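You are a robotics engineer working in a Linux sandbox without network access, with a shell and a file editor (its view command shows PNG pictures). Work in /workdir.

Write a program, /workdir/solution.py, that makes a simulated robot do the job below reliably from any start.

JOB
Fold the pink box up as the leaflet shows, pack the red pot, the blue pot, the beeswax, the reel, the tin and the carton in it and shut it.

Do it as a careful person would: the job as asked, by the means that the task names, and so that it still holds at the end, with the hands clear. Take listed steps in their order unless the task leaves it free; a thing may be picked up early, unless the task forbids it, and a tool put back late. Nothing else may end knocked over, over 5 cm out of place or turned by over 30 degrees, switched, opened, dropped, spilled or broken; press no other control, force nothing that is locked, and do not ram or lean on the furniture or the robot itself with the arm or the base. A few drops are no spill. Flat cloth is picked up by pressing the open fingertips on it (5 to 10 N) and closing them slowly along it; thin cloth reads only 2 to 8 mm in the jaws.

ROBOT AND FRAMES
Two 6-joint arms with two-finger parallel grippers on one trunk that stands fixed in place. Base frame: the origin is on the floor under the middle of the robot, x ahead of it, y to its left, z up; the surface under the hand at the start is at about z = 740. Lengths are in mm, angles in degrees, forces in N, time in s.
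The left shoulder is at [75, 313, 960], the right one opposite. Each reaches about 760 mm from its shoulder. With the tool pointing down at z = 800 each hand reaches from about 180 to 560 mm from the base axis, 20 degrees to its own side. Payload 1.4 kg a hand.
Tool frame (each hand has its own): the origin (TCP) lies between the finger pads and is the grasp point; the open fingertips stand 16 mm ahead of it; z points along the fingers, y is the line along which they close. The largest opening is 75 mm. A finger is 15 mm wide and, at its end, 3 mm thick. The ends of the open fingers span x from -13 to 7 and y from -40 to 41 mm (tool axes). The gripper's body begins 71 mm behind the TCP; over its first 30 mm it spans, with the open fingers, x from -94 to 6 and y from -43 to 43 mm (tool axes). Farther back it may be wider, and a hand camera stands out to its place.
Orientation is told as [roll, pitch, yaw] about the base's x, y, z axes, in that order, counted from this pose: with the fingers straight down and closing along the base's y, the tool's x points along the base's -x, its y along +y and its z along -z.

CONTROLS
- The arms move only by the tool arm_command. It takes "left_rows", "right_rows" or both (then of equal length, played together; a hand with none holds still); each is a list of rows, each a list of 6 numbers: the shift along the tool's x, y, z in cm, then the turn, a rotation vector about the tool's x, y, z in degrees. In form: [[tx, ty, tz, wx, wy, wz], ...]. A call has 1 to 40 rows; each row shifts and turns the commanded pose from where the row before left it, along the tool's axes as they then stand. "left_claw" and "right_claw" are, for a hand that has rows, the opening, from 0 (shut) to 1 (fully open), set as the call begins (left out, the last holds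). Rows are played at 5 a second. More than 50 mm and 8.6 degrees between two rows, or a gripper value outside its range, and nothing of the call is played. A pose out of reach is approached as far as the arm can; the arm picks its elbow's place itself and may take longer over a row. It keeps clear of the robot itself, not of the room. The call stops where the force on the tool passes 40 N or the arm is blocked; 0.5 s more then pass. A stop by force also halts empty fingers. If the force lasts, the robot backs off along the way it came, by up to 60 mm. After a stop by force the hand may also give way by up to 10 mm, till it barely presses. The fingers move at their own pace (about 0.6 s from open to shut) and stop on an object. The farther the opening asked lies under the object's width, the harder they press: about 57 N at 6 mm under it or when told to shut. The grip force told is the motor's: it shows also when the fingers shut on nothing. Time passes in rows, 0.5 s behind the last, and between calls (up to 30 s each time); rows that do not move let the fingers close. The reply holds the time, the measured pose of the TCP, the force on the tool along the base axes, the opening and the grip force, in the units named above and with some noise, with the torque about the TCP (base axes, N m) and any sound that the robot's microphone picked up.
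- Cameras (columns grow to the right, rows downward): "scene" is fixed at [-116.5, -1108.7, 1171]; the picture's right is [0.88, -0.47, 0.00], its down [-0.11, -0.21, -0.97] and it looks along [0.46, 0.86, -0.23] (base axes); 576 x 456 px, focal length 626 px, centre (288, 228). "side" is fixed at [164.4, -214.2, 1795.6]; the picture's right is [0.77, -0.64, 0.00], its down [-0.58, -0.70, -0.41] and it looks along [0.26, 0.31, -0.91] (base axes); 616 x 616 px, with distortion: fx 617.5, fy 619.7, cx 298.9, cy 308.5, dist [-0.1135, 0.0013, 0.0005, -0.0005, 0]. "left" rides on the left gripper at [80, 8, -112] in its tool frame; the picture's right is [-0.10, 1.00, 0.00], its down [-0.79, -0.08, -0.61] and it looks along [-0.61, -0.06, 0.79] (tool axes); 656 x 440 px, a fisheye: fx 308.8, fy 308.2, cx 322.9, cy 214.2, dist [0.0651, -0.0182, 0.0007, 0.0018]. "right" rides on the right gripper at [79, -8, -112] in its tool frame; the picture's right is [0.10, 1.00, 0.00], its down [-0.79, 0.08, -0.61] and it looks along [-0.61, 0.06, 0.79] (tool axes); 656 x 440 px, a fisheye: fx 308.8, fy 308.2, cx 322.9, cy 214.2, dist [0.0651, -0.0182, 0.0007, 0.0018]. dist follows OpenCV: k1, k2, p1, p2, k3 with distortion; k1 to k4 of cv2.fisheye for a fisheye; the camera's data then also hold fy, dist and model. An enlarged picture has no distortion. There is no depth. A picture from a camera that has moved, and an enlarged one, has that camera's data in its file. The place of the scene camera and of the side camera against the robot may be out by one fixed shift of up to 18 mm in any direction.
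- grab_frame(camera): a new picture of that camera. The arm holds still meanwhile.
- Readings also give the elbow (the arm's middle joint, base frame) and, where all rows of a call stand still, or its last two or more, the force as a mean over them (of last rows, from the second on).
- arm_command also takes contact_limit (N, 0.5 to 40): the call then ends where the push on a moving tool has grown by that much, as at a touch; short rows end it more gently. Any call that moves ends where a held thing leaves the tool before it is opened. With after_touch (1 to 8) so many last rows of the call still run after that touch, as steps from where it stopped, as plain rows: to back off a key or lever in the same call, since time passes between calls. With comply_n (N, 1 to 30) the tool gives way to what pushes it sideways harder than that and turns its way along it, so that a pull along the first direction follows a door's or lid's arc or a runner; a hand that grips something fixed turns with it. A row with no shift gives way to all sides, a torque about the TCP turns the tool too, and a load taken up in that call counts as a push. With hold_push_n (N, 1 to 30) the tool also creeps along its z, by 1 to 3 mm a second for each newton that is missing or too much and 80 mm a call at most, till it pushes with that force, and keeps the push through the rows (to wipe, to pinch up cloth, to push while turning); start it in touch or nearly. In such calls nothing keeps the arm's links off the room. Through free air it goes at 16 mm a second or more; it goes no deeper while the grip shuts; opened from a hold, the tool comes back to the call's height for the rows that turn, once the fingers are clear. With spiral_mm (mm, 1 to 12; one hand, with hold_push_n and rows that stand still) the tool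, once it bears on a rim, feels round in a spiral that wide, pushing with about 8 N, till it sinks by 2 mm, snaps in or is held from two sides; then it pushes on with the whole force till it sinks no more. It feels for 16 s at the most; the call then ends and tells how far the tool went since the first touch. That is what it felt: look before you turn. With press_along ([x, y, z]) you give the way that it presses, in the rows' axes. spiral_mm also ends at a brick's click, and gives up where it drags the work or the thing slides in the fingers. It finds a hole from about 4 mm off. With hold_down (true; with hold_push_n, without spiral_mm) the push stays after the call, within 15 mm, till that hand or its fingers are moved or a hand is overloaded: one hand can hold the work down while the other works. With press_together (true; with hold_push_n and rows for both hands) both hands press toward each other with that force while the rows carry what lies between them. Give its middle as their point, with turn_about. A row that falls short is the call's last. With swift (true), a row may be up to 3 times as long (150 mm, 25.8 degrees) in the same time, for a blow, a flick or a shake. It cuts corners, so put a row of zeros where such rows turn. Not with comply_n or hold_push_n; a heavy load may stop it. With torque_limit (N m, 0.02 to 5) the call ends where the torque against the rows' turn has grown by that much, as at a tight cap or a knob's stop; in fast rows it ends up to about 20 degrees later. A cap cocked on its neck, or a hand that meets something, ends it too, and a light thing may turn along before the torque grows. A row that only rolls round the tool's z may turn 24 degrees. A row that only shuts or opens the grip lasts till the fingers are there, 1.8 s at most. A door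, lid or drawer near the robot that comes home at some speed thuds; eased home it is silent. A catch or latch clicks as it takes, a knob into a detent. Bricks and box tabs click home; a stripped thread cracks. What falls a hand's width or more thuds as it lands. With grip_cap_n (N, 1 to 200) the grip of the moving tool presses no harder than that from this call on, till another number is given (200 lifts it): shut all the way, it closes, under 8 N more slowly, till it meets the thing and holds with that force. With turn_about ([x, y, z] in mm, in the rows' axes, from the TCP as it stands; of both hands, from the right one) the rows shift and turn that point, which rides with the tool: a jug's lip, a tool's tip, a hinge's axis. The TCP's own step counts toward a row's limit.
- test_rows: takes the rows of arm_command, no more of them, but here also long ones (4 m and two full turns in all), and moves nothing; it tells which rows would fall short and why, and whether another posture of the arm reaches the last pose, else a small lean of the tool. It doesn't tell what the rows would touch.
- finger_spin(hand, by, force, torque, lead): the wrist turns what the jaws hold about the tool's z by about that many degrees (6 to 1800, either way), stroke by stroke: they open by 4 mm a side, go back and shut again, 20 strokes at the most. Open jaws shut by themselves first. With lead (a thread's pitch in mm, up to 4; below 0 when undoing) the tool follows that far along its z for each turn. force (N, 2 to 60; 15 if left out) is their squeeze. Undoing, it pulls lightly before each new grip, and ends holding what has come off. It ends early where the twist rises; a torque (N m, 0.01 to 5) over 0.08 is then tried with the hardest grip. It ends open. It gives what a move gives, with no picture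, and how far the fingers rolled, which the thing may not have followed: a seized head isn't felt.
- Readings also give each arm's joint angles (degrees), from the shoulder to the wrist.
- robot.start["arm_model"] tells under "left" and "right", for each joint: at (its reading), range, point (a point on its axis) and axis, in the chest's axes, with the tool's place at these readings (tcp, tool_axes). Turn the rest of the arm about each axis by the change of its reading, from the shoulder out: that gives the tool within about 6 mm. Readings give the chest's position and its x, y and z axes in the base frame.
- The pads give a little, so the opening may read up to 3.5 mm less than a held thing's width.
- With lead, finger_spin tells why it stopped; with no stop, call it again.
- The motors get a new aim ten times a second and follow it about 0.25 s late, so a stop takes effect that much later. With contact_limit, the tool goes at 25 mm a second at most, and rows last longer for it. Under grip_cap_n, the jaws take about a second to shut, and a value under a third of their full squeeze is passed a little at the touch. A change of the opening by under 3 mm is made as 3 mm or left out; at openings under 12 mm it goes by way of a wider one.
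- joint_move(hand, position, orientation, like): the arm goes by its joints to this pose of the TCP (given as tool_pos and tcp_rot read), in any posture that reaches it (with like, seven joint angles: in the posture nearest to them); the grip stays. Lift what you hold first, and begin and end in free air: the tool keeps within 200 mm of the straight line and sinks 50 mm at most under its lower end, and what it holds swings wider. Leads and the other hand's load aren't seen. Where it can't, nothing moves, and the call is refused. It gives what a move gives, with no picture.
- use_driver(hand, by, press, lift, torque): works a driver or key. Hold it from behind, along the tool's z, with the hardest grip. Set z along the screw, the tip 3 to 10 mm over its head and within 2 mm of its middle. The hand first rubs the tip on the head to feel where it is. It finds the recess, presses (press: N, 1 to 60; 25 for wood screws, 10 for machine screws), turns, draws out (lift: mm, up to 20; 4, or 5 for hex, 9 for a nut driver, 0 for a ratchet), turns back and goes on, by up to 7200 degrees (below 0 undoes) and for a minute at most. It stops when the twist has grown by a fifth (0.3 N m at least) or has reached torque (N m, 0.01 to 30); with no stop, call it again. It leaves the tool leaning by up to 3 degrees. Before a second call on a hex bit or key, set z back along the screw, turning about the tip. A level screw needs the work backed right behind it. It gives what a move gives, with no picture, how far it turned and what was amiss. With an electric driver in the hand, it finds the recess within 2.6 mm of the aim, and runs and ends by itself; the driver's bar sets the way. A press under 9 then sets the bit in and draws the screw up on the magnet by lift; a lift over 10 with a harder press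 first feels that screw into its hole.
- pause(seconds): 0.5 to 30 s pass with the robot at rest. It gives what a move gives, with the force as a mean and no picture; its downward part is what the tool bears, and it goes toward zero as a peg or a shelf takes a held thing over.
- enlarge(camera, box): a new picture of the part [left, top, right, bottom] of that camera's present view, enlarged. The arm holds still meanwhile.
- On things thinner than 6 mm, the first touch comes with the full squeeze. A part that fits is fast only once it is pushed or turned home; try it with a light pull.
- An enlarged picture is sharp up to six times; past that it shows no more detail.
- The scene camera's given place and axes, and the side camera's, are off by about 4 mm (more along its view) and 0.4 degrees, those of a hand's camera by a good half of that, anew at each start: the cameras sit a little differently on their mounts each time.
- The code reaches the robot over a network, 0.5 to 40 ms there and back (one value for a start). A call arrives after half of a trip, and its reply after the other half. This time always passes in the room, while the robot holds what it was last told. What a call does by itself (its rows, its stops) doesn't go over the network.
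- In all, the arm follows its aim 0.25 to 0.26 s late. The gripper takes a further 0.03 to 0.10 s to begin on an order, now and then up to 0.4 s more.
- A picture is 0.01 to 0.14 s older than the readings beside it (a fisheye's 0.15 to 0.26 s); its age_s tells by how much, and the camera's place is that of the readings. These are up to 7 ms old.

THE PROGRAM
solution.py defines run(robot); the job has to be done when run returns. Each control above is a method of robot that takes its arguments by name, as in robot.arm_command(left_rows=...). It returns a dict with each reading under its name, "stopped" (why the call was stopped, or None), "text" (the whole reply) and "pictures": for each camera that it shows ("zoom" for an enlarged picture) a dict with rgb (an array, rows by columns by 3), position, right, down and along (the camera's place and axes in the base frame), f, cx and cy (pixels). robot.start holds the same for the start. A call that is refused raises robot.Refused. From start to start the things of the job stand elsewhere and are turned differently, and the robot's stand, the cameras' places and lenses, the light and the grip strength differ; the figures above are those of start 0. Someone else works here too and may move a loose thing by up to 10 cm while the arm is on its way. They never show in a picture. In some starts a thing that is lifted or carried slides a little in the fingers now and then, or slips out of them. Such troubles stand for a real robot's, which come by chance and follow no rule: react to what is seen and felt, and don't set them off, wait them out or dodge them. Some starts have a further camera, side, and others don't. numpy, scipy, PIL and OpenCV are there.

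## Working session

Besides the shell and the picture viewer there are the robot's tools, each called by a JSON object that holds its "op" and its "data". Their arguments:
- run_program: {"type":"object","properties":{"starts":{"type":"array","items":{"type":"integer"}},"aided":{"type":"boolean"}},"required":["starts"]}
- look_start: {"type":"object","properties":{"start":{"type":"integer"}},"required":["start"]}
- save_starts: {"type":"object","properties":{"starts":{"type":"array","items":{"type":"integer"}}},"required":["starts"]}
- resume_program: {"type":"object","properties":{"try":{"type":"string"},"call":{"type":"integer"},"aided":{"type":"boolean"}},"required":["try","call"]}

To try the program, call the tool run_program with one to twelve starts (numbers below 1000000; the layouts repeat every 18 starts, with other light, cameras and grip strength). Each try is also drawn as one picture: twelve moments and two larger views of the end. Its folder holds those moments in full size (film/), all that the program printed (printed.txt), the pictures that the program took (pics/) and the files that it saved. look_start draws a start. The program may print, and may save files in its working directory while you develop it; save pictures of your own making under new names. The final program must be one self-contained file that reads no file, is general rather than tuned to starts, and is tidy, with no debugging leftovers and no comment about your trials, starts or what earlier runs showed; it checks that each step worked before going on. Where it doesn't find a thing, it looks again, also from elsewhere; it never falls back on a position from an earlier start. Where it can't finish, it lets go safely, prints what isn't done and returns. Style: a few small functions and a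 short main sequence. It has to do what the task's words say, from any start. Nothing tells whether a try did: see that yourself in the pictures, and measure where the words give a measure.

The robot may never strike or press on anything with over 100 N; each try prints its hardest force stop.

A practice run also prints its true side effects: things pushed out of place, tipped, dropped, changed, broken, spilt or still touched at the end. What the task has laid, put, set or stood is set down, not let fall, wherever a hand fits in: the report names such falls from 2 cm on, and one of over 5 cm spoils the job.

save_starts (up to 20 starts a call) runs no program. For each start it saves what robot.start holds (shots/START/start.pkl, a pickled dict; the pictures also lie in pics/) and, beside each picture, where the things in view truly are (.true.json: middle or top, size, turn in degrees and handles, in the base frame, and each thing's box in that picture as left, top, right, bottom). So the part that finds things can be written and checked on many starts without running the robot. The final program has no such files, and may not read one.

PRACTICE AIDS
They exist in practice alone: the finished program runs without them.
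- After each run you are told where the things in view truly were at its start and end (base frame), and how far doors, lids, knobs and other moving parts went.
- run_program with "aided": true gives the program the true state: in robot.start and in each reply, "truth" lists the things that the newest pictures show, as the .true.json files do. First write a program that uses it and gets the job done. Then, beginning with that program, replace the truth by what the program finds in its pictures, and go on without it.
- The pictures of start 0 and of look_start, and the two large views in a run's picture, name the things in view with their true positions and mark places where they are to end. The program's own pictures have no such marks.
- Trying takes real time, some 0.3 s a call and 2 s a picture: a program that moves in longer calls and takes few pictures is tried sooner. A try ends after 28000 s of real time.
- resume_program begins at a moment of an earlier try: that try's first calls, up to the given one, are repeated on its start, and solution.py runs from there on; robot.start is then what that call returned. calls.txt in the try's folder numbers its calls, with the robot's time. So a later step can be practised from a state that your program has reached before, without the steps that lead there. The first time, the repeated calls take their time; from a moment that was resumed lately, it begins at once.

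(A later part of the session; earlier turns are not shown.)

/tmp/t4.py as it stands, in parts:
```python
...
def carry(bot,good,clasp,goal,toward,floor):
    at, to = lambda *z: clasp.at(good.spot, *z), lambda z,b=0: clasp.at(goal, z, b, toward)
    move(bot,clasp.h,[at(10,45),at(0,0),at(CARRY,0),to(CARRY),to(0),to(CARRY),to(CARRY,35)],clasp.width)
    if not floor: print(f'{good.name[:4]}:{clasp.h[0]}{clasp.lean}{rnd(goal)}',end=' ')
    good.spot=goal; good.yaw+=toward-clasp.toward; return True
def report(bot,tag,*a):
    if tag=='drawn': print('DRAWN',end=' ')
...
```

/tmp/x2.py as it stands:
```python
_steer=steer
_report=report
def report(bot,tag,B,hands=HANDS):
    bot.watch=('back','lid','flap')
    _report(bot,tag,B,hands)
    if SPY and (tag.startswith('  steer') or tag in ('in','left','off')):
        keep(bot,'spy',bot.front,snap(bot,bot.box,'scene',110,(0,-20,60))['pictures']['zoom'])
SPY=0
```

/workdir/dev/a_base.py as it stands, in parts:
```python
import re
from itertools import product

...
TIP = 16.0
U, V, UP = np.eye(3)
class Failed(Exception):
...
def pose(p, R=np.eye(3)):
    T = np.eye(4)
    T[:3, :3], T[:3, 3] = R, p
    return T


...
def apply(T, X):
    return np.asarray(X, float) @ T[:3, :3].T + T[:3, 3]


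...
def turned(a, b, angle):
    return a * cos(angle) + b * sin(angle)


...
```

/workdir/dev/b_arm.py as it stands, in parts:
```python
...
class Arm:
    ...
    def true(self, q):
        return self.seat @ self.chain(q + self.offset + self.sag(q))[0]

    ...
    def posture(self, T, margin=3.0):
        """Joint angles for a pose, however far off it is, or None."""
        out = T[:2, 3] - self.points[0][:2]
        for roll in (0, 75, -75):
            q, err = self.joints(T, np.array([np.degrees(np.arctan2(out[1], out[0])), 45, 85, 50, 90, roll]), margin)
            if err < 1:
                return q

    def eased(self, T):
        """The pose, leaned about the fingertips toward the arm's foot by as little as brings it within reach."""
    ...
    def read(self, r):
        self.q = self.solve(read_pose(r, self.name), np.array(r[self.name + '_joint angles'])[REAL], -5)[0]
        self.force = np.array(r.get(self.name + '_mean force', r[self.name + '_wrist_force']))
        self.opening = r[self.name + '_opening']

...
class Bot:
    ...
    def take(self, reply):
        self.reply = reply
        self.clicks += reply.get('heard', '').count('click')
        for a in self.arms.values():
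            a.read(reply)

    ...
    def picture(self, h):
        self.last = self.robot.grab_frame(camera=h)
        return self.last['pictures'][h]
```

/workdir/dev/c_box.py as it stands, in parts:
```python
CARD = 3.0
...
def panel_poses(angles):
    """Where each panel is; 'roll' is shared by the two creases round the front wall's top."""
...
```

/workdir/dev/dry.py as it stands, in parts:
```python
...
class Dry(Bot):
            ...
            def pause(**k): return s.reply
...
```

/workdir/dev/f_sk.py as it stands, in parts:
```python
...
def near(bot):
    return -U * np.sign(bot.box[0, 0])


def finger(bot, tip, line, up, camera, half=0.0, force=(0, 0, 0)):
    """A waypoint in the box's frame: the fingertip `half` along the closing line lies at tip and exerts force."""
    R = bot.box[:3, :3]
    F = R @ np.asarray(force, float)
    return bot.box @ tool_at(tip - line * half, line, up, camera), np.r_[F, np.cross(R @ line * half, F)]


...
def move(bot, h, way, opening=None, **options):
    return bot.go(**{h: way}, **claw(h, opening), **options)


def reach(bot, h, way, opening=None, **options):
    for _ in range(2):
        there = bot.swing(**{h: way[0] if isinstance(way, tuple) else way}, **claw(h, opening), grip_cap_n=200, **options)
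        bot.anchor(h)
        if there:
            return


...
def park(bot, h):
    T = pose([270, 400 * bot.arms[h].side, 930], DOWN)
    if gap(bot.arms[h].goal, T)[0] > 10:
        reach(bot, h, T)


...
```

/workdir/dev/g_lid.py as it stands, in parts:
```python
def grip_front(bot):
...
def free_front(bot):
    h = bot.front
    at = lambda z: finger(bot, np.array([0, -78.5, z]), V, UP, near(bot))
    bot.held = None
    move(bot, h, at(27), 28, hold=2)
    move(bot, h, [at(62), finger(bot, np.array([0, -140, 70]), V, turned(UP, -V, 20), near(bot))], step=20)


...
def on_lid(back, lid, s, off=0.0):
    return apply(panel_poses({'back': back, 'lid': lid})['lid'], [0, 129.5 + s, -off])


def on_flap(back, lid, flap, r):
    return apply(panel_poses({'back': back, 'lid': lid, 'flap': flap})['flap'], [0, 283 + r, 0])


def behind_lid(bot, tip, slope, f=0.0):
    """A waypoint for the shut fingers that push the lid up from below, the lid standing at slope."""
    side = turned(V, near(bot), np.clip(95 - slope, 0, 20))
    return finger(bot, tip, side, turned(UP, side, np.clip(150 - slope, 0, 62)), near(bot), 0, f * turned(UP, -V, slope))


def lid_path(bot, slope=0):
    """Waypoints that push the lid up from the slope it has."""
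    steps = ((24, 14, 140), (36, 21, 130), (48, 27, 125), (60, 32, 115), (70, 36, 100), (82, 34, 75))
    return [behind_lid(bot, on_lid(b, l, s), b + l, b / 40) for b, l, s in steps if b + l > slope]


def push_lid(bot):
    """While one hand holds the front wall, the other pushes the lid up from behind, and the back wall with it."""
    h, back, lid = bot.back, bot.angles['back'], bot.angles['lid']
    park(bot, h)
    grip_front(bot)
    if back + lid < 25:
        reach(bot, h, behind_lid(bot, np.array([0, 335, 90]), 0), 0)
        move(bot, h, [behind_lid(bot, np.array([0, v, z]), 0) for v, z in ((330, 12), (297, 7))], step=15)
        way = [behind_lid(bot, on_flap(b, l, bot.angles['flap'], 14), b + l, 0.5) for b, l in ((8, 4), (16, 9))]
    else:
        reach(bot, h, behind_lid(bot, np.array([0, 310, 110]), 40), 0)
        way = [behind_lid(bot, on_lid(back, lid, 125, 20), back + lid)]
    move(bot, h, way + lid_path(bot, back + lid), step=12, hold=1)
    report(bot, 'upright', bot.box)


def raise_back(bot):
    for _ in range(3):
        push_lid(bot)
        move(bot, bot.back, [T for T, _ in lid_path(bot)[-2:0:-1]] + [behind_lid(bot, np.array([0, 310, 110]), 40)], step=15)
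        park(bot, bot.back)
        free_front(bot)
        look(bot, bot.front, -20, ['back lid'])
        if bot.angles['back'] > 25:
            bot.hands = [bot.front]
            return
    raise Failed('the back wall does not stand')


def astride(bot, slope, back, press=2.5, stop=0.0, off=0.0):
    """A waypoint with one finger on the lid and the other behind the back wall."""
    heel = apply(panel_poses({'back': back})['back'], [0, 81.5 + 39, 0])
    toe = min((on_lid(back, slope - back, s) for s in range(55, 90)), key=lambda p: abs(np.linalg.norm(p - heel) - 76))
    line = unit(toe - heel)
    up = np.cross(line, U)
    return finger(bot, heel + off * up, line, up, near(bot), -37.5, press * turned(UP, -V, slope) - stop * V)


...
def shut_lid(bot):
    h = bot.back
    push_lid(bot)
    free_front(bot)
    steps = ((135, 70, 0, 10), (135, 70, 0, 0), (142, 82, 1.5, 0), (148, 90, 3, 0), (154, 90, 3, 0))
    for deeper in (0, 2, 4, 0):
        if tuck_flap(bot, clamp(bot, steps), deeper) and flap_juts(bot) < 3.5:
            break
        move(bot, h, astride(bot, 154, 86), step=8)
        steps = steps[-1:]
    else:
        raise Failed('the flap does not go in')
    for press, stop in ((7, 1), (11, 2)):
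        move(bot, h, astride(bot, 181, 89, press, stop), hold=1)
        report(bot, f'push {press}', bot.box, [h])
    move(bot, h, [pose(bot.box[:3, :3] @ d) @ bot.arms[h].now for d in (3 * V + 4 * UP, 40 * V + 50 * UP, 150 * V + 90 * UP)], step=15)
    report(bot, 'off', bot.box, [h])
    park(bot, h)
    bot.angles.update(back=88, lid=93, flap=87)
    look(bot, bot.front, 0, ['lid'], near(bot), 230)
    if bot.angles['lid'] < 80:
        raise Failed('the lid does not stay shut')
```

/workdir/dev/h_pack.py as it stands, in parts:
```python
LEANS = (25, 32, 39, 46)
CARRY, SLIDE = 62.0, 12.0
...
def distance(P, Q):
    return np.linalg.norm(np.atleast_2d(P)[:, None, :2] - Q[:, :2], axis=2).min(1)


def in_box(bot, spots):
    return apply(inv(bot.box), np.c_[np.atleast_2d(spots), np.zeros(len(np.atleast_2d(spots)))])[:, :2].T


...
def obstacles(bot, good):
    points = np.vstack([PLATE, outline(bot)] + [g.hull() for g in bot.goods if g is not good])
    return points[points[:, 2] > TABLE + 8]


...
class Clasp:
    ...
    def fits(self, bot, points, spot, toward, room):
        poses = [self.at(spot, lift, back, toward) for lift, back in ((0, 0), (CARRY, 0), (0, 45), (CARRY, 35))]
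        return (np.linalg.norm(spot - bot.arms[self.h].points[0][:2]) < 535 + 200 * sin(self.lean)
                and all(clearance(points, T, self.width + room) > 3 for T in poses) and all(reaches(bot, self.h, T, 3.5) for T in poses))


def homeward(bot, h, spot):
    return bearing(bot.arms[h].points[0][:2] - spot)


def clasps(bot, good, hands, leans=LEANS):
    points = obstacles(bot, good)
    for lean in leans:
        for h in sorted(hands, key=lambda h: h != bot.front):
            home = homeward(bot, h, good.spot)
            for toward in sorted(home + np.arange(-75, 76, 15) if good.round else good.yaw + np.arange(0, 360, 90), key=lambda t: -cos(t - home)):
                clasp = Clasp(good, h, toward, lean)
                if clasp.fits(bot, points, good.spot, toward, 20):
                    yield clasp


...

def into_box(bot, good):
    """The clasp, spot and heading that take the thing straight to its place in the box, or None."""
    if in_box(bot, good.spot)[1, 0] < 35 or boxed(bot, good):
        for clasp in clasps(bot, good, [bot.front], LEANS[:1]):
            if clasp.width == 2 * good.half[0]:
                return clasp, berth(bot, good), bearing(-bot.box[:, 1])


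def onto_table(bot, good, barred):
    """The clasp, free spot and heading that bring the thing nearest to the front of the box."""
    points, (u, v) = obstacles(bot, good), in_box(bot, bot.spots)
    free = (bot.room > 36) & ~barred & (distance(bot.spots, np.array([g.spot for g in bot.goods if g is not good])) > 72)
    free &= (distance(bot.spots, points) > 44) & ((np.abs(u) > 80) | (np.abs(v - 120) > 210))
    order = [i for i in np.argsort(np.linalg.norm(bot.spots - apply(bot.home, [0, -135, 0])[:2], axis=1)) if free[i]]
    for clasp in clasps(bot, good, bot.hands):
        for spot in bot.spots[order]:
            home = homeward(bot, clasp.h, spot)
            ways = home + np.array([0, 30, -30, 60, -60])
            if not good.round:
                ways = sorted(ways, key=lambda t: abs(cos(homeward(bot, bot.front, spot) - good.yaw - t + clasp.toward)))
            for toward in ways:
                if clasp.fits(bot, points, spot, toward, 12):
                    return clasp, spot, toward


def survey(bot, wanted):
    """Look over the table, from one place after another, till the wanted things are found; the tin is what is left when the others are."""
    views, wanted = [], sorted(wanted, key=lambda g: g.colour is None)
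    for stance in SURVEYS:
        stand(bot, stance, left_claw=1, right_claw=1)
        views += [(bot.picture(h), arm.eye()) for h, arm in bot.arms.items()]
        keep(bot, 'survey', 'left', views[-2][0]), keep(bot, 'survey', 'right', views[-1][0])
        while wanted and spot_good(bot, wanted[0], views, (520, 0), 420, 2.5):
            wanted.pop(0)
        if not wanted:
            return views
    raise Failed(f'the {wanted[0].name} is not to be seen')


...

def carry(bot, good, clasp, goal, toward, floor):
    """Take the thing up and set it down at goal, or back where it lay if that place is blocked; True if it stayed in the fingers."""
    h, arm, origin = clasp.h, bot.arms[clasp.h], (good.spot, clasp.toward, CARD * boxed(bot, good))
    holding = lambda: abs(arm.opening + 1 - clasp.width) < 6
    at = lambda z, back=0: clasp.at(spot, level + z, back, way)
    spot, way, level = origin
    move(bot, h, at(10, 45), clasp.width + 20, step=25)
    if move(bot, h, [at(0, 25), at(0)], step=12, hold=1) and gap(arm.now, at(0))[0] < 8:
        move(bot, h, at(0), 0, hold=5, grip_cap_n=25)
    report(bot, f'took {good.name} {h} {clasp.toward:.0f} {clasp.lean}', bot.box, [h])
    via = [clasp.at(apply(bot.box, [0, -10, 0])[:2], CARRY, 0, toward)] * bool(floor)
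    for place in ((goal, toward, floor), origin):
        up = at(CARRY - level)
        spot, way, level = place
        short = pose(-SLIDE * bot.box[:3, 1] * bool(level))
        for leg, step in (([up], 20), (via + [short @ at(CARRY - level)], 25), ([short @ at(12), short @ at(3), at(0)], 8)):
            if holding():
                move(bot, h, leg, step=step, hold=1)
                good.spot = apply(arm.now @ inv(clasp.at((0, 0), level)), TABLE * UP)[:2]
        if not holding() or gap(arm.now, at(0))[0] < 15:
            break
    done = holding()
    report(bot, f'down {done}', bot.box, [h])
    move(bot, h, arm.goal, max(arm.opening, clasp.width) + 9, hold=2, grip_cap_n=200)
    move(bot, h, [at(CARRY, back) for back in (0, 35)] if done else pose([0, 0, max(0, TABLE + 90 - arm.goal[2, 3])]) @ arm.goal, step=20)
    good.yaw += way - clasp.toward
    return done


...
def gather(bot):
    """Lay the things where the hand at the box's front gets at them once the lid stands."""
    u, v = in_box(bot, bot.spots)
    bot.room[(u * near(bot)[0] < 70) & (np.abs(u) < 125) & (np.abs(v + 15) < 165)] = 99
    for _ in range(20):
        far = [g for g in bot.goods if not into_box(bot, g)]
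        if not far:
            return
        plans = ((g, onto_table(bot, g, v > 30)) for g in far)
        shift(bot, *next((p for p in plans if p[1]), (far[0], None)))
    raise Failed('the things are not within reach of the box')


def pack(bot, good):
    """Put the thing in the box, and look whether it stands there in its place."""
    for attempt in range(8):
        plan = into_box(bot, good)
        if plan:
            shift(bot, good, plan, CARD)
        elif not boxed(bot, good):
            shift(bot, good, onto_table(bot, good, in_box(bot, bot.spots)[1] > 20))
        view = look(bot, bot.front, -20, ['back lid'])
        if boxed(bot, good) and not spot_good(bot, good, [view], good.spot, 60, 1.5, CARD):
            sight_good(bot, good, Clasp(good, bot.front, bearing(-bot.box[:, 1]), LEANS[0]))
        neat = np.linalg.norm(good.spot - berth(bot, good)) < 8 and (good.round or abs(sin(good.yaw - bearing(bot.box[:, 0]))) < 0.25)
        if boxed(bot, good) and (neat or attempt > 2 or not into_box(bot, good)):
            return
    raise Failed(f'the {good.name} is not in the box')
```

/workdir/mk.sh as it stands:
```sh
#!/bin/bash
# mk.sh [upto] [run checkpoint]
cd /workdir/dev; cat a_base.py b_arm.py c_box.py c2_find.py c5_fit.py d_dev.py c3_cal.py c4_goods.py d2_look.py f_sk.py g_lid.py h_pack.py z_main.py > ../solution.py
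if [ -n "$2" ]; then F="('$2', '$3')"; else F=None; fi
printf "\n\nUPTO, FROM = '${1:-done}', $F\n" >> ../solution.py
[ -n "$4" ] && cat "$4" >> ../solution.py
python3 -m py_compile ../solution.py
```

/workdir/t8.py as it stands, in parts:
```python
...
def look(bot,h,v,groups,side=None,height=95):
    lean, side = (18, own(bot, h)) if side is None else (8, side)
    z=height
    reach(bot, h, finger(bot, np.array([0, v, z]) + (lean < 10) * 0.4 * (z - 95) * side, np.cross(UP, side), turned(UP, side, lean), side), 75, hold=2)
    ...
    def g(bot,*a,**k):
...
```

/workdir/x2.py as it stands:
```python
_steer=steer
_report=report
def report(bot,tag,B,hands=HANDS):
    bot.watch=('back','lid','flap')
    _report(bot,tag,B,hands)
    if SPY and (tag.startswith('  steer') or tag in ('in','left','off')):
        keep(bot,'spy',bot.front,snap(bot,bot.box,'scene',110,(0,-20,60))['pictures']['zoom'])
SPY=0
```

```bash
cd /workdir && cp -r dev dev_bak_088 && python3 - <<'E'
import re
def sub(f,a,b):
    s=open(f).read(); assert s.count(a)==1,(f,a,s.count(a)); open(f,'w').write(s.replace(a,b))
sub('dev/b_arm.py',"""        self.last = self.robot.grab_frame(camera=h)
""","""        self.take(self.robot.pause(seconds=0.5))
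        self.last = self.robot.grab_frame(camera=h)
""")
s=open('dev/g_lid.py').read()
a=s.index('def on_flap'); b=s.index('def behind_lid')
s=s[:a]+'''def lift_lid(bot, peak):
    """Take the lid by its flap and bend the back wall up so far that the lid stays off the table."""
    def at(back, lid, bend=0, lift=0):
        T = panel_poses({'back': back, 'lid': lid, 'flap': bot.angles['flap'] - bend})['flap']
        return finger(bot, apply(T, [0, 300 + lift, CARD / 2]), T[:3, 2], T[:3, 1], near(bot))[0]

    h, first = bot.back, (bot.angles['back'], bot.angles['lid'])
    way = [at(back, min(0.55 * back, 16), back / 4) for back in np.linspace(14, peak, 6)]
    reach(bot, h, at(*first, 0, 50), 26)
    move(bot, h, at(*first), step=15)
    move(bot, h, at(*first), 0, hold=3)
    report(bot, 'flap held', bot.box, [h])
    move(bot, h, way, step=15, hold=1)
    report(bot, 'lifted', bot.box, [h])
    move(bot, h, way[::-1] + [at(14, 3)], step=15)
    move(bot, h, at(14, 3), 26, hold=2)
    move(bot, h, at(14, 3, 0, 55), step=20)
    report(bot, 'freed', bot.box, [h])


'''+s[b:]
a=s.index('def push_lid'); b=s.index('def astride')
s=s[:a]+'''def push_lid(bot):
    """Push the lid up from behind, and the back wall with it."""
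    h, back, lid = bot.back, bot.angles['back'], bot.angles['lid']
    reach(bot, h, behind_lid(bot, np.array([0, 335, 110]), 0), 0)
    move(bot, h, [behind_lid(bot, on_lid(back, lid, s, 18), back + lid) for s in (195, 125)] + lid_path(bot, back + lid), step=12, hold=1)
    report(bot, 'upright', bot.box)


def raise_back(bot):
    """While one hand holds the front wall, the other stands the back wall up."""
    for attempt in range(5):
        park(bot, bot.back)
        grip_front(bot)
        low = on_lid(bot.angles['back'], bot.angles['lid'], 153)[2] < 36
        if low:
            lift_lid(bot, min(56 + 4 * attempt, 64))
        else:
            push_lid(bot)
            move(bot, bot.back, [T for T, _ in lid_path(bot)[-2:0:-1]] + [behind_lid(bot, np.array([0, 310, 110]), 40)], step=15)
        park(bot, bot.back)
        free_front(bot)
        look(bot, bot.front, -20, ['back lid'])
        if not low and bot.angles['back'] > 25:
            bot.hands = [bot.front]
            return
    raise Failed('the back wall does not stand')


'''+s[b:]
s=s.replace("""    h = bot.back
    push_lid(bot)
""","""    h = bot.back
    grip_front(bot)
    push_lid(bot)
""")
open('dev/g_lid.py','w').write(s)

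s=open('dev/h_pack.py').read()
a=s.index('def onto_table'); b=s.index('def survey')
s=s[:a]+'''def layings(bot, good, barred):
    """Clasps, free spots and headings by which the thing can be moved, the spots near the front of the box first."""
    points, (u, v) = obstacles(bot, good), in_box(bot, bot.spots)
    free = (bot.room > 36) & ~barred & (distance(bot.spots, np.array([g.spot for g in bot.goods if g is not good])) > 72)
    free &= (distance(bot.spots, points) > 44) & ((np.abs(u) > 80) | (np.abs(v - 120) > 210))
    order = [i for i in np.argsort(np.linalg.norm(bot.spots - apply(bot.home, [0, -135, 0])[:2], axis=1)) if free[i]]
    for clasp in islice(clasps(bot, good, bot.hands), 6):
        for spot in bot.spots[order]:
            for toward in homeward(bot, clasp.h, spot) + np.array([0, 30, -30, 60, -60]):
                if clasp.fits(bot, points, spot, toward, 12):
                    yield clasp, spot, toward


def onto_table(bot, good, barred, handy=False):
    """A way to lay the thing elsewhere, or None; if it is to lie handy, to where it can be packed from."""
    plans, was = [], (good.spot, good.yaw)
    for clasp, spot, toward in islice(layings(bot, good, barred), 400):
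        good.spot, good.yaw = spot, good.yaw + toward - clasp.toward
        fine = not handy or into_box(bot, good, 28)
        good.spot, good.yaw = was
        if fine:
            return clasp, spot, toward
        plans += [(clasp, spot, toward)] * bool(np.linalg.norm(spot - good.spot) > 30)
    return plans[0] if plans else None


'''+s[b:]
s=s.replace("def clasps(bot, good, hands, leans=LEANS):","def clasps(bot, good, hands, leans=LEANS, room=20):").replace("if clasp.fits(bot, points, good.spot, toward, 20):","if clasp.fits(bot, points, good.spot, toward, room):")
s=s.replace("def into_box(bot, good):","def into_box(bot, good, room=20):").replace("clasps(bot, good, [bot.front], LEANS[:1]):","clasps(bot, good, [bot.front], LEANS[:1], room):")
s=s.replace("onto_table(bot, g, v > 30))","onto_table(bot, g, v > 30, True))").replace("in_box(bot, bot.spots)[1] > 20))","in_box(bot, bot.spots)[1] > 20, True))")
s=s.replace('''def carry(bot''','''def ferry(bot, h, T):
    """Waypoints to a pose as the joints lead there, but never lower than both ends."""
    arm = bot.arms[h]
    way = [arm.true(q) for q in np.linspace(arm.aim, arm.posture(arm.eased(T)), 9)]
    level = min(apply(way[i], TIP * UP)[2] for i in (0, -1))
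    return [pose(max(0, level - apply(P, TIP * UP)[2]) * UP) @ P for P in way[1:]]


def carry(bot''')
s=s.replace('''        for leg, step in (([up], 20), (via + [short @ at(CARRY - level)], 25), ([short @ at(12), short @ at(3), at(0)], 8)):
            if holding():
                move(bot, h, leg, step=step, hold=1)
''','''        for leg, step in (([up], 20), (via, 25), ([short @ at(CARRY - level)], 25), ([short @ at(12), short @ at(3), at(0)], 8)):
            if holding() and leg:
                move(bot, h, ferry(bot, h, leg[0]) if step > 20 else leg, step=step, hold=1)
''')
open('dev/h_pack.py','w').write(s)
sub('dev/a_base.py','from itertools import product','from itertools import islice, product')
E
sed -i 's/move(bot,clasp.h,\[at(10,45),at(0,0),at(CARRY,0),to(CARRY),to(0),to(CARRY),to(CARRY,35)\],clasp.width)/move(bot,clasp.h,[at(10,45),at(0,0),at(CARRY,0)],clasp.width); move(bot,clasp.h,ferry(bot,clasp.h,to(CARRY))+[to(0),to(CARRY),to(CARRY,35)])/' t4.py
./mk.sh done; cat t8.py
```

```text
exec(open('/workdir/dev/dry.py').read())
def look(bot,h,v,groups,side=None,height=95):
    lean, side = (18, own(bot, h)) if side is None else (8, side)
    z=height
    reach(bot, h, finger(bot, np.array([0, v, z]) + (lean < 10) * 0.4 * (z - 95) * side, np.cross(UP, side), turned(UP, side, lean), side), 75, hold=2)
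def flap_juts(bot):
    reach(bot, bot.front, finger(bot, np.array([0, -112, 110]), V, turned(UP, near(bot), 8), near(bot)), 75, hold=2); return 0
def wrap(name,after):
    f=globals()[name]
    def g(bot,*a,**k):
        r=f(bot,*a,**k); after(bot,*a); return r
    globals()[name]=g
wrap('pry',lambda b,c,*a:b.angles.update({c.name:20}))
wrap('sweep',lambda b,c,*a:b.angles.update({c.name:90 if c.name!='flap' else 55}))
wrap('turn_ear',lambda b,h,k,s:b.angles.update({named(k,s):72 if b.angles[named(k,s)] else 15}))
wrap('set_ear',lambda b,h,k,s:b.angles.update({named(k,s):91}))
wrap('raise_front',lambda b,*a:b.angles.update(front=40))
def lk(b,*a): b.angles.update(front=90,roll=180); b.clicks+=2
wrap('lock_front',lk)
wrap('push_lid',lambda b:b.angles.update(back=34,lid=8))
eas=[]
def print(*a,**k):
    if a and a[0]=='   eased': eas.append((a[1][0],a[2],rnd(a[3])))
    else: builtins.print(*a,**k)
rng=np.random.default_rng(int(sys.argv[1]))
for i in range(int(sys.argv[2])):
    way=rng.choice([1,1,-1]); r=lambda a:rng.choice([-a,a])
    box=(385+r(10),-40*way+r(10),90-90*way+r(5))
    b=Dry(0 if way>0 else 16,box); off=r(4); sx=rng.choice([-3,25])
    for a in b.arms.values(): a.offset[3]=off; a.seat=pose([sx,0,0])
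    print(box,off,sx)
    for n,f in STEPS[3:8]+[STEPS[9],STEPS[11]]:
        b.reset(); eas.clear()
        try: f(b)
        except Failed as e: print('  FAILED',n,e)
        w=b.worst
        if eas or w['plate']<0 or w['margin']<-1: print('   ',n,'eased',len(eas),max(eas,key=lambda e:e[1]) if eas else '',f"plate={w['plate']:.0f} margin={w['margin']:.0f}")
```

```bash
cd /workdir && nproc && sed -i "s/^wrap('push_lid'.*/wrap('push_lid',lambda b:b.angles.update(back=34,lid=8)); wrap('lift_lid',lambda b,*a:b.angles.update(back=14,lid=1))/" t8.py && sed 's/STEPS\[3:8\]+\[STEPS\[9\],STEPS\[11\]\]/[("set",lambda b:b.angles.update(flap=55)),STEPS[9]]/; s/if eas or w\[.plate.\]<0 or w\[.margin.\]<-1/if n=="open"/; s/margin={w\[.margin.\]:.0f}/margin={w["margin"]:.0f} hands={w["hands"]:.0f}/' t8.py | sed 's/f"plate={w\[.plate.\]:.0f} margin={w\["margin"\]:.0f} hands={w\["hands"\]:.0f}"/w/' > t8b.py && (timeout 280 python3 t8b.py 1 8 | cut -c1-250 | sed 's/np.float64//g' &  timeout 280 python3 t4.py 3 4 11 | cut -c1-900 ; wait)
```

```text
2
(np.int64(395), np.int64(-30), np.int64(5)) -4 -3
    open eased 4 ('l', 12, '(383,112,958)') {'margin': (2.8483411323274055), 'plate': (44.602825456596776), 'hands': (101.86159155107454), 'off': (17.011614485082713), 'rows': 251, 'table': (7.4946724
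(np.int64(395), np.int64(30), np.int64(175)) 4 -3
    open eased 4 ('r', 12, '(383,-112,958)') {'margin': (2.848288428921336), 'plate': (44.5054662035476), 'hands': (78.69584812949617), 'off': (17.01766896406369), 'rows': 252, 'table': (7.49379613406
(np.int64(395), np.int64(-50), np.int64(-5)) 4 25
    open eased 4 ('l', 10, '(407,92,958)') {'margin': (3.269827734480046), 'plate': (75.09755474152159), 'hands': (78.52462481636981), 'off': (13.9592733679079), 'rows': 250, 'table': (7.5312063160497
(np.int64(375), np.int64(-30), np.int64(5)) 4 25
    open eased 2 ('l', 8, '(363,112,958)') {'margin': (3.3304570920352887), 'plate': (-3.536258094385346), 'hands': (77.4204276425028), 'off': (14.102274110652647), 'rows': 253, 'table': (7.5068992810
(np.int64(375), np.int64(30), np.int64(185)) -4 -3
    open eased 4 ('r', 10, '(387,-112,958)') {'margin': (4.818754829285467), 'plate': (88.170942675297), 'hands': (97.94185481966034), 'off': (15.230523754920462), 'rows': 249, 'table': (7.55470961745
(np.int64(375), np.int64(-30), np.int64(-5)) -4 -3
    open eased 4 ('l', 10, '(387,112,958)') {'margin': (4.789722443569929), 'plate': (88.17190494963613), 'hands': (97.92109811038586), 'off': (15.223004235546895), 'rows': 250, 'table': (7.5557305314
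(np.int64(375), np.int64(50), np.int64(175)) -4 25
    open eased 2 ('r', 10, '(363,-92,958)') {'margin': (3.009575414853302), 'plate': (-3.411396866707321), 'hands': (103.19830383643095), 'off': (13.320619085593512), 'rows': 249, 'table': (7.48194464
(np.int64(375), np.int64(-50), np.int64(-5)) -4 25
    open eased 2 ('l', 10, '(387,92,958)') {'margin': (2.8359701087097307), 'plate': (63.51082928936354), 'hands': (98.8511469112176), 'off': (12.862865763447962), 'rows': 250, 'table': (7.53405117098
3: foot 686 home 385 cal margin=4 plate=52 hands=52 off=0 rows=86 table=51 | clear margin=99 plate=999 hands=999 off=0 rows=0 table=999 | drag margin=25 plate=68 hands=47 off=31 rows=50 table=3 | red :l25(386,-172) blue:l39(458,-184) reel:l25(506,-76) tin:l25(554,-16) cart:r39(470,-256) gather margin=16 plate=99 hands=90 off=0 rows=232 table=3 | pack margin=20 plate=47 hands=301 off=0 rows=231 table=3 | 6s
4: foot 686 home 385 cal margin=5 plate=52 hands=52 off=0 rows=86 table=51 | clear margin=99 plate=999 hands=999 off=0 rows=0 table=999 | drag margin=26 plate=83 hands=35 off=36 rows=41 table=3 | red :l25(386,-172) cart:r39(458,-184) DRAWN DRAWN DRAWN DRAWN DRAWN DRAWN DRAWN DRAWN DRAWN DRAWN reel:l32(506,-112) gather margin=8 plate=-44 hands=82 off=48 rows=722 table=3 | pack margin=20 plate=47 hands=252 off=0 rows=256 table=3 | 22s
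11: foot 686 home 385 cal margin=5 plate=52 hands=52 off=0 rows=80 table=51 | red :l25(566,-4) blue:r25(518,-220) bees:r25(518,-304) tin:r25(590,-196) cart:r25(458,-376) clear margin=23 plate=24 hands=103 off=0 rows=185 table=3 | drag margin=26 plate=73 hands=40 off=32 rows=54 table=3 | red :r25(386,-172) gather margin=24 plate=64 hands=73 off=0 rows=41 table=3 | pack margin=20 plate=47 hands=301 off=0 rows=286 table=3 | 6s
```

```bash
cd /workdir && python3 - <<'E'
def sub(f,a,b):
    s=open(f).read(); assert s.count(a)==1,(f,a,s.count(a)); open(f,'w').write(s.replace(a,b))
sub('dev/h_pack.py',"islice(clasps(bot, good, bot.hands), 6)","clasps(bot, good, bot.hands)")
sub('dev/h_pack.py',"""                    yield clasp


def berth""","""                    yield clasp
                    if good.round:
                        break


def berth""")
sub('dev/g_lid.py',"T[:3, 2], T[:3, 1], near(bot))[0]","T[:3, 2], turned(T[:3, 1], near(bot), 14), near(bot))[0]")
sub('dev/g_lid.py',"min(56 + 4 * attempt, 64)","min(52 + 4 * attempt, 58)")
E
./mk.sh done; sed -i "s/,w)$/,{k:int(v) for k,v in w.items()})/" t8b.py; (timeout 280 python3 t8b.py 1 8 | cut -c1-250 | sed 's/np.int64//g' &  timeout 280 python3 t4.py 4 7 13 0 | cut -c1-900 ; wait)
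```

```text
((395), (-30), (5)) -4 -3
    open eased 0  {'margin': 10, 'plate': 44, 'hands': 101, 'off': 17, 'rows': 245, 'table': 6}
((395), (30), (175)) 4 -3
    open eased 0  {'margin': 10, 'plate': 44, 'hands': 78, 'off': 17, 'rows': 245, 'table': 6}
((395), (-50), (-5)) 4 25
    open eased 0  {'margin': 6, 'plate': 74, 'hands': 78, 'off': 13, 'rows': 242, 'table': 6}
((375), (-30), (5)) 4 25
    open eased 0  {'margin': 5, 'plate': -3, 'hands': 77, 'off': 14, 'rows': 245, 'table': 6}
((375), (30), (185)) -4 -3
    open eased 0  {'margin': 15, 'plate': 86, 'hands': 97, 'off': 15, 'rows': 242, 'table': 6}
((375), (-30), (-5)) -4 -3
    open eased 0  {'margin': 13, 'plate': 86, 'hands': 97, 'off': 15, 'rows': 243, 'table': 6}
((375), (50), (175)) -4 25
    open eased 0  {'margin': 9, 'plate': -3, 'hands': 102, 'off': 13, 'rows': 243, 'table': 6}
((375), (-50), (-5)) -4 25
    open eased 0  {'margin': 13, 'plate': 63, 'hands': 98, 'off': 12, 'rows': 242, 'table': 6}
4: foot 686 home 385 cal margin=5 plate=52 hands=52 off=0 rows=86 table=51 | clear margin=99 plate=999 hands=999 off=0 rows=0 table=999 | drag margin=26 plate=83 hands=35 off=36 rows=41 table=3 | red :l25(386,-172) reel:l32(470,-172) cart:r39(458,-244) gather margin=12 plate=94 hands=82 off=0 rows=147 table=3 | pack margin=20 plate=47 hands=293 off=0 rows=231 table=3 | 6s
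7: foot 686 home 385 cal margin=5 plate=52 hands=52 off=0 rows=88 table=51 | clear margin=99 plate=999 hands=999 off=0 rows=0 table=999 | drag margin=26 plate=94 hands=37 off=30 rows=43 table=3 | red :l25(386,-172) blue:l32(470,-172) reel:l25(506,-76) cart:r32(458,-244) gather margin=12 plate=99 hands=70 off=0 rows=192 table=3 | pack margin=20 plate=47 hands=297 off=0 rows=233 table=3 | 6s
13: foot 686 home 385 cal margin=5 plate=52 hands=52 off=0 rows=86 table=51 | clear margin=99 plate=999 hands=999 off=0 rows=0 table=999 | drag margin=25 plate=89 hands=38 off=35 rows=43 table=3 | red :l32(386,-172) blue:r46(458,-184) reel:l25(506,-76) cart:r46(470,-256) DRAWN tin:r46(530,-172) gather margin=17 plate=77 hands=69 off=80 rows=309 table=3 | pack margin=28 plate=47 hands=297 off=0 rows=250 table=3 | 7s
0: foot 686 home 385 cal margin=5 plate=52 hands=52 off=0 rows=89 table=51 | red :l25(566,128) tin:r25(518,-220) clear margin=22 plate=99 hands=102 off=0 rows=89 table=3 | drag margin=26 plate=97 hands=39 off=27 rows=41 table=3 | red :l25(386,-172) blue:l25(506,-76) reel:l32(554,-16) cart:r32(458,-268) gather margin=17 plate=99 hands=70 off=0 rows=180 table=3 | pack margin=20 plate=47 hands=297 off=0 rows=279 table=3 | 7s
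```

```bash
cd /workdir && cp x2.py /tmp/x2.py && ./mk.sh done 087_start6 gathered /tmp/x2.py
```

```text
(no output)
```

{"op": "resume_program", "data": {"try": "087_start6", "call": 433, "aided": true}}

```text
start 6: the program ran to its end; ended at 1185 s after 180 calls; force stops 0; side effects: none; picture: runs/088_start6/film.png
truly, at the start (base frame, mm): pink box middle [391.0, -122.0, 741.0], turned 20.0 degrees; red pot middle [603.0, -155.0, 751.0], turned -132.0 degrees; pink box inside top [390.0, -120.0, 743.0], turned 20.0 degrees; blue pot middle [656.0, -3.0, 751.0], turned -93.0 degrees; beeswax middle [564.0, -310.0, 749.0], turned 87.0 degrees; reel middle [617.0, 156.0, 750.0], turned 88.0 degrees; tin middle [617.0, -226.0, 749.0], turned 75.0 degrees; carton middle [563.0, -53.0, 750.0], turned -70.0 degrees; purple t-shirt middle [447.0, 519.0, 765.0], its own corners (two of the hem, then the upper outer ends) [[380.0, 517.0, 742.0], [446.0, 494.0, 767.0], [424.0, 599.0, 741.0], [426.0, 441.0, 741.0]], the middle of its top edge [517.0, 591.0, 741.0], 20% lying open; pink box left front ear middle [333.0, -257.0, 741.0], turned to -0.0 degrees (shut 90.0, open 0.0); pink box left side middle [296.0, -156.0, 741.0], turned to -0.0 degrees (shut 90.0, open 0.0); pink box front wall middle [427.0, -221.0, 741.0], turned to -0.0 degrees (shut 90.0, open 0.0); pink box wall top middle [436.0, -247.0, 741.0], turned to -0.0 degrees (shut 90.0, open 0.0); pink box inner wall middle [446.0, -272.0, 741.0], turned to 0.0 degrees (shut 90.0, open 0.0); pink box left back ear middle [261.0, -57.0, 741.0], turned to 0.0 degrees (shut 90.0, open 0.0); pink box right front ear middle [522.0, -188.0, 741.0], turned to -0.0 degrees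 (shut 90.0, open 0.0)
truly, at the end (base frame, mm): pink box middle [385.0, -41.0, 741.0], turned -3.0 degrees; red pot middle [421.0, 6.0, 754.0], turned -59.0 degrees; pink box inside top [385.0, -39.0, 743.0], turned -3.0 degrees; blue pot middle [360.0, 14.0, 754.0], turned -33.0 degrees; beeswax middle [355.0, -30.0, 752.0], turned 177.0 degrees; reel middle [412.0, -36.0, 753.0], turned 73.0 degrees; tin middle [420.0, -79.0, 752.0], turned 153.0 degrees; carton middle [359.0, -70.0, 753.0], turned -4.0 degrees; pink box lid middle [386.0, -35.0, 786.0], turned to 94.4 degrees (shut 90.0, open 0.0); pink box left lid wing middle [316.0, -33.0, 768.0], turned to 95.7 degrees (shut 90.0, open 0.0); pink box left side middle [309.0, -37.0, 766.0], turned to 89.6 degrees (shut 90.0, open 0.0); pink box wall top middle [381.0, -120.0, 790.0], turned to 86.9 degrees (shut 90.0, open 0.0); pink box left back ear middle [340.0, 40.0, 766.0], turned to 90.2 degrees (shut 90.0, open 0.0); pink box left front ear middle [334.0, -117.0, 766.0], turned to 89.6 degrees (shut 90.0, open 0.0); pink box inner wall middle [381.0, -116.0, 766.0], turned to 92.3 degrees (shut 90.0, open 0.0); pink box back wall middle [390.0, 41.0, 766.0], turned to 88.1 degrees (shut 90.0, open 0.0)
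truly, parts that move: pink box left front ear turns from 90 (shut) to 0 (open) degrees: -0 at the start, -72.1 to 172.1 on the way, 89.6 at the end; pink box left side turns from 90 (shut) to 0 (open) degrees: -0 at the start, -0 to 159.9 on the way, 89.6 at the end; pink box front wall turns from 90 (shut) to 0 (open) degrees: -0 at the start, -0.3 to 90.6 on the way, 89.4 at the end; pink box wall top turns from 90 (shut) to 0 (open) degrees: -0 at the start, -1.8 to 96.9 on the way, 86.9 at the end; pink box inner wall turns from 90 (shut) to 0 (open) degrees: 0 at the start, 0 to 111.4 on the way, 92.3 at the end; pink box left back ear turns from 90 (shut) to 0 (open) degrees: 0 at the start, -72.1 to 172.1 on the way, 90.2 at the end; pink box right front ear turns from 90 (shut) to 0 (open) degrees: -0 at the start, -37 to 172.1 on the way, 89.6 at the end; pink box lid turns from 90 (shut) to 0 (open) degrees: 0 at the start, -0.5 to 94.4 on the way, 94.4 at the end
```

```bash
cd /workdir; cat runs/088_start6/log.txt | sed 's/(array//; s/ e([^)]*)//g' | cut -c1-170 | grep -v "^took\|^down True\|steer" | head -60
```

```text
gripped r (-3,-78,26) d(-3,0,-1) F(-1,0,-8) o9 | [382, -41, 741, -3] 
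flap held l (-3,290,16) d(-3,-1,-0) F(1,-1,-4) o2 | [382, -41, 742, -3] flap=58.2 lid=0.1
lifted l (0,167,200) d(0,6,3) F(6,-5,2) o2 | [383, -40, 744, -3] flap=50.8 lid=12.7
freed l (-0,291,129) d(-0,-1,1) F(1,-0,1) o26 | [383, -40, 742, -3] flap=59.0
   look 1 t=899 wrong=0.019 (381,-37,-3) (383,-40,741,-3,0) back=21.5/nan lid=-5.8/-0
gripped r (-2,-80,23) d(-2,-1,-4) F(0,0,-8) o9 | [383, -40, 741, -3] 
upright l (-0,58,116) d(-0,1,-1) F(4,-3,-0) o0 r (-2,-80,23) d(-2,-2,-4) F(1,-0,-7) o9 | [383, -40, 742, -3] lid=18.4
   look 2 t=936 wrong=0.020 (380,-37,-3) (383,-40,741,-3,0) back=38.1/nan lid=1.8/18
CHECKPOINT open 464 t=936
   red pot 0.93 [ 601.5 -154.5] 0.0 was [ 602.5 -155. ] ([ 601.4, -152.6,  751. ]), -132.0, 0)
   look 4 t=963 wrong=0.019 (382,-39,-3) (383,-40,741,-3,0) back=34.2/36 lid=7.2/18
   red pot 0.84 [417.     5.04] 0.0 was [415.5   11.04] ([414.7,   5.5, 754. ]), -60.0, 0)
   blue pot 0.77 [ 381.23 -172.3 ] 0.0 was [ 382.23 -171.3 ] ([ 382.5, -170.6,  751. ]), -98.0, 0)
   look 6 t=990 wrong=0.022 (381,-39,-3) (383,-40,741,-3,0) back=35.4/36 lid=5.7/18
   blue pot 0.72 [356.07  13.26] 0.0 was [354.57  14.76] ([354.6,  15.3, 754. ]), -33.0, 0)
   beeswax 0.85 [ 561.5 -309.5] 0.0 was [ 562.5 -310. ] ([ 563.1, -307.8,  749. ]), 87.0, 0)
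   look 8 t=1017 wrong=0.023 (382,-38,-3) (383,-39,741,-3,0) back=36.2/35 lid=3.0/18
   beeswax 0.88 [351.46 -29.95] 0.0 was [349.96 -28.45] ([349.8, -26.8, 752. ]), 177.0, 0)
   reel 0.72 [ 313.01 -195.5 ] 0.0 was [ 312.51 -194.5 ] ([ 312.6, -193.9,  750. ]), 38.0, 0)
   look 10 t=1041 wrong=0.022 (381,-37,-3) (383,-39,741,-3,0) back=37.6/35 lid=1.6/18
   reel 0.62 [407.55 -32.06] 0.0 was [407.55 -32.06] ([406.8, -32.5, 753. ]), 73.0, 0)
   tin 0.95 [ 614.  -225.5] 0.0 was [ 615. -220.] ([ 615.7, -223.6,  749. ]), 75.0, 0)
   look 12 t=1068 wrong=0.024 (381,-37,-3) (383,-39,741,-3,0) back=36.4/35 lid=3.0/18
   tin 0.95 [416.12 -74.97] 0.0 was [416.12 -71.97] ([415. , -74.5, 752. ]), 153.0, 0)
   carton 0.69 [558.05 -66.67] 114.0 was [565.05 -64.17] ([559. , -63.8, 750. ]), -67.0, 0)
   look 14 t=1095 wrong=0.029 (381,-36,-3) (383,-39,741,-3,0) back=36.2/35 lid=2.5/18
   carton 0.68 [355.08 -65.53] 174.0 was [355.08 -65.53] ([355. , -65.7, 753. ]), -4.0, 0)
CHECKPOINT packed 554 t=1095
gripped r (-2,-78,25) d(-2,0,-2) F(-2,-1,-9) o9 | [383, -38, 741, -3] 
upright l (2,57,117) d(2,1,-0) F(2,-3,-2) o0 r (-2,-78,25) d(-2,0,-2) F(-0,-0,-9) o9 | [383, -38, 741, -3] lid=20.1
clamp l (-1,77,76) d(-1,-4,3) F(-1,-1,-1) o75 r (-2,-86,27) d(-2,-1,-3) F(1,1,-1) o0 | [384, -40, 741, -3] back=90.5 lid=25.4
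clamp l (-2,70,70) d(-2,-3,3) F(-0,-1,-2) o75 r (-2,-86,26) d(-2,-1,-4) F(-1,1,-1) o0 | [384, -40, 741, -3] back=90.5 lid=31.9
clamp l (-2,61,65) d(-2,-1,-1) F(0,-2,1) o75 r (-3,-86,26) d(-3,-1,-4) F(1,3,-1) o0 | [384, -40, 741, -3] back=90.5 lid=47.7
clamp l (-1,50,66) d(-1,-4,2) F(3,-3,-0) o75 r (-3,-85,26) d(-3,0,-4) F(1,3,-1) o0 | [384, -40, 742, -3] back=90.5 lid=56.4
clamp l (-1,48,63) d(-1,-4,2) F(3,-5,-2) o75 r (-3,-85,26) d(-3,1,-4) F(2,2,-0) o0 | [384, -40, 741, -3] back=90.5 lid=62.2
left l (0,43,48) d(0,3,-2) F(0,-2,-2) o75 r (0,-149,115) d(0,1,-0) F(1,0,2) o0 | [385, -41, 741, -3] back=87.0 lid=88.6
   juts 15 0.0969569685865963
push 7 l (1,42,42) d(1,-5,-3) F(3,-4,-6) o75 | [385, -41, 741, -3] back=88.8 bear+=91.2 bear-=91.2 lid=93.7
push 11 l (0,40,42) d(0,-7,-3) F(4,-5,-10) o75 | [385, -41, 741, -3] back=90.7 bear+=93.6 bear-=93.6 lid=91.8
off l (0,188,134) d(-0,-2,3) F(-2,1,0) o75 | [385, -41, 741, -3] flap=85.4 lid=94.4
   look 16 t=1185 wrong=0.089 (384,-37,-3) (385,-41,741,-3,0) lid=92.8/94
CHECKPOINT done 613 t=1185
```

```bash
cd /workdir && ./mk.sh done
```

```text
(no output)
```

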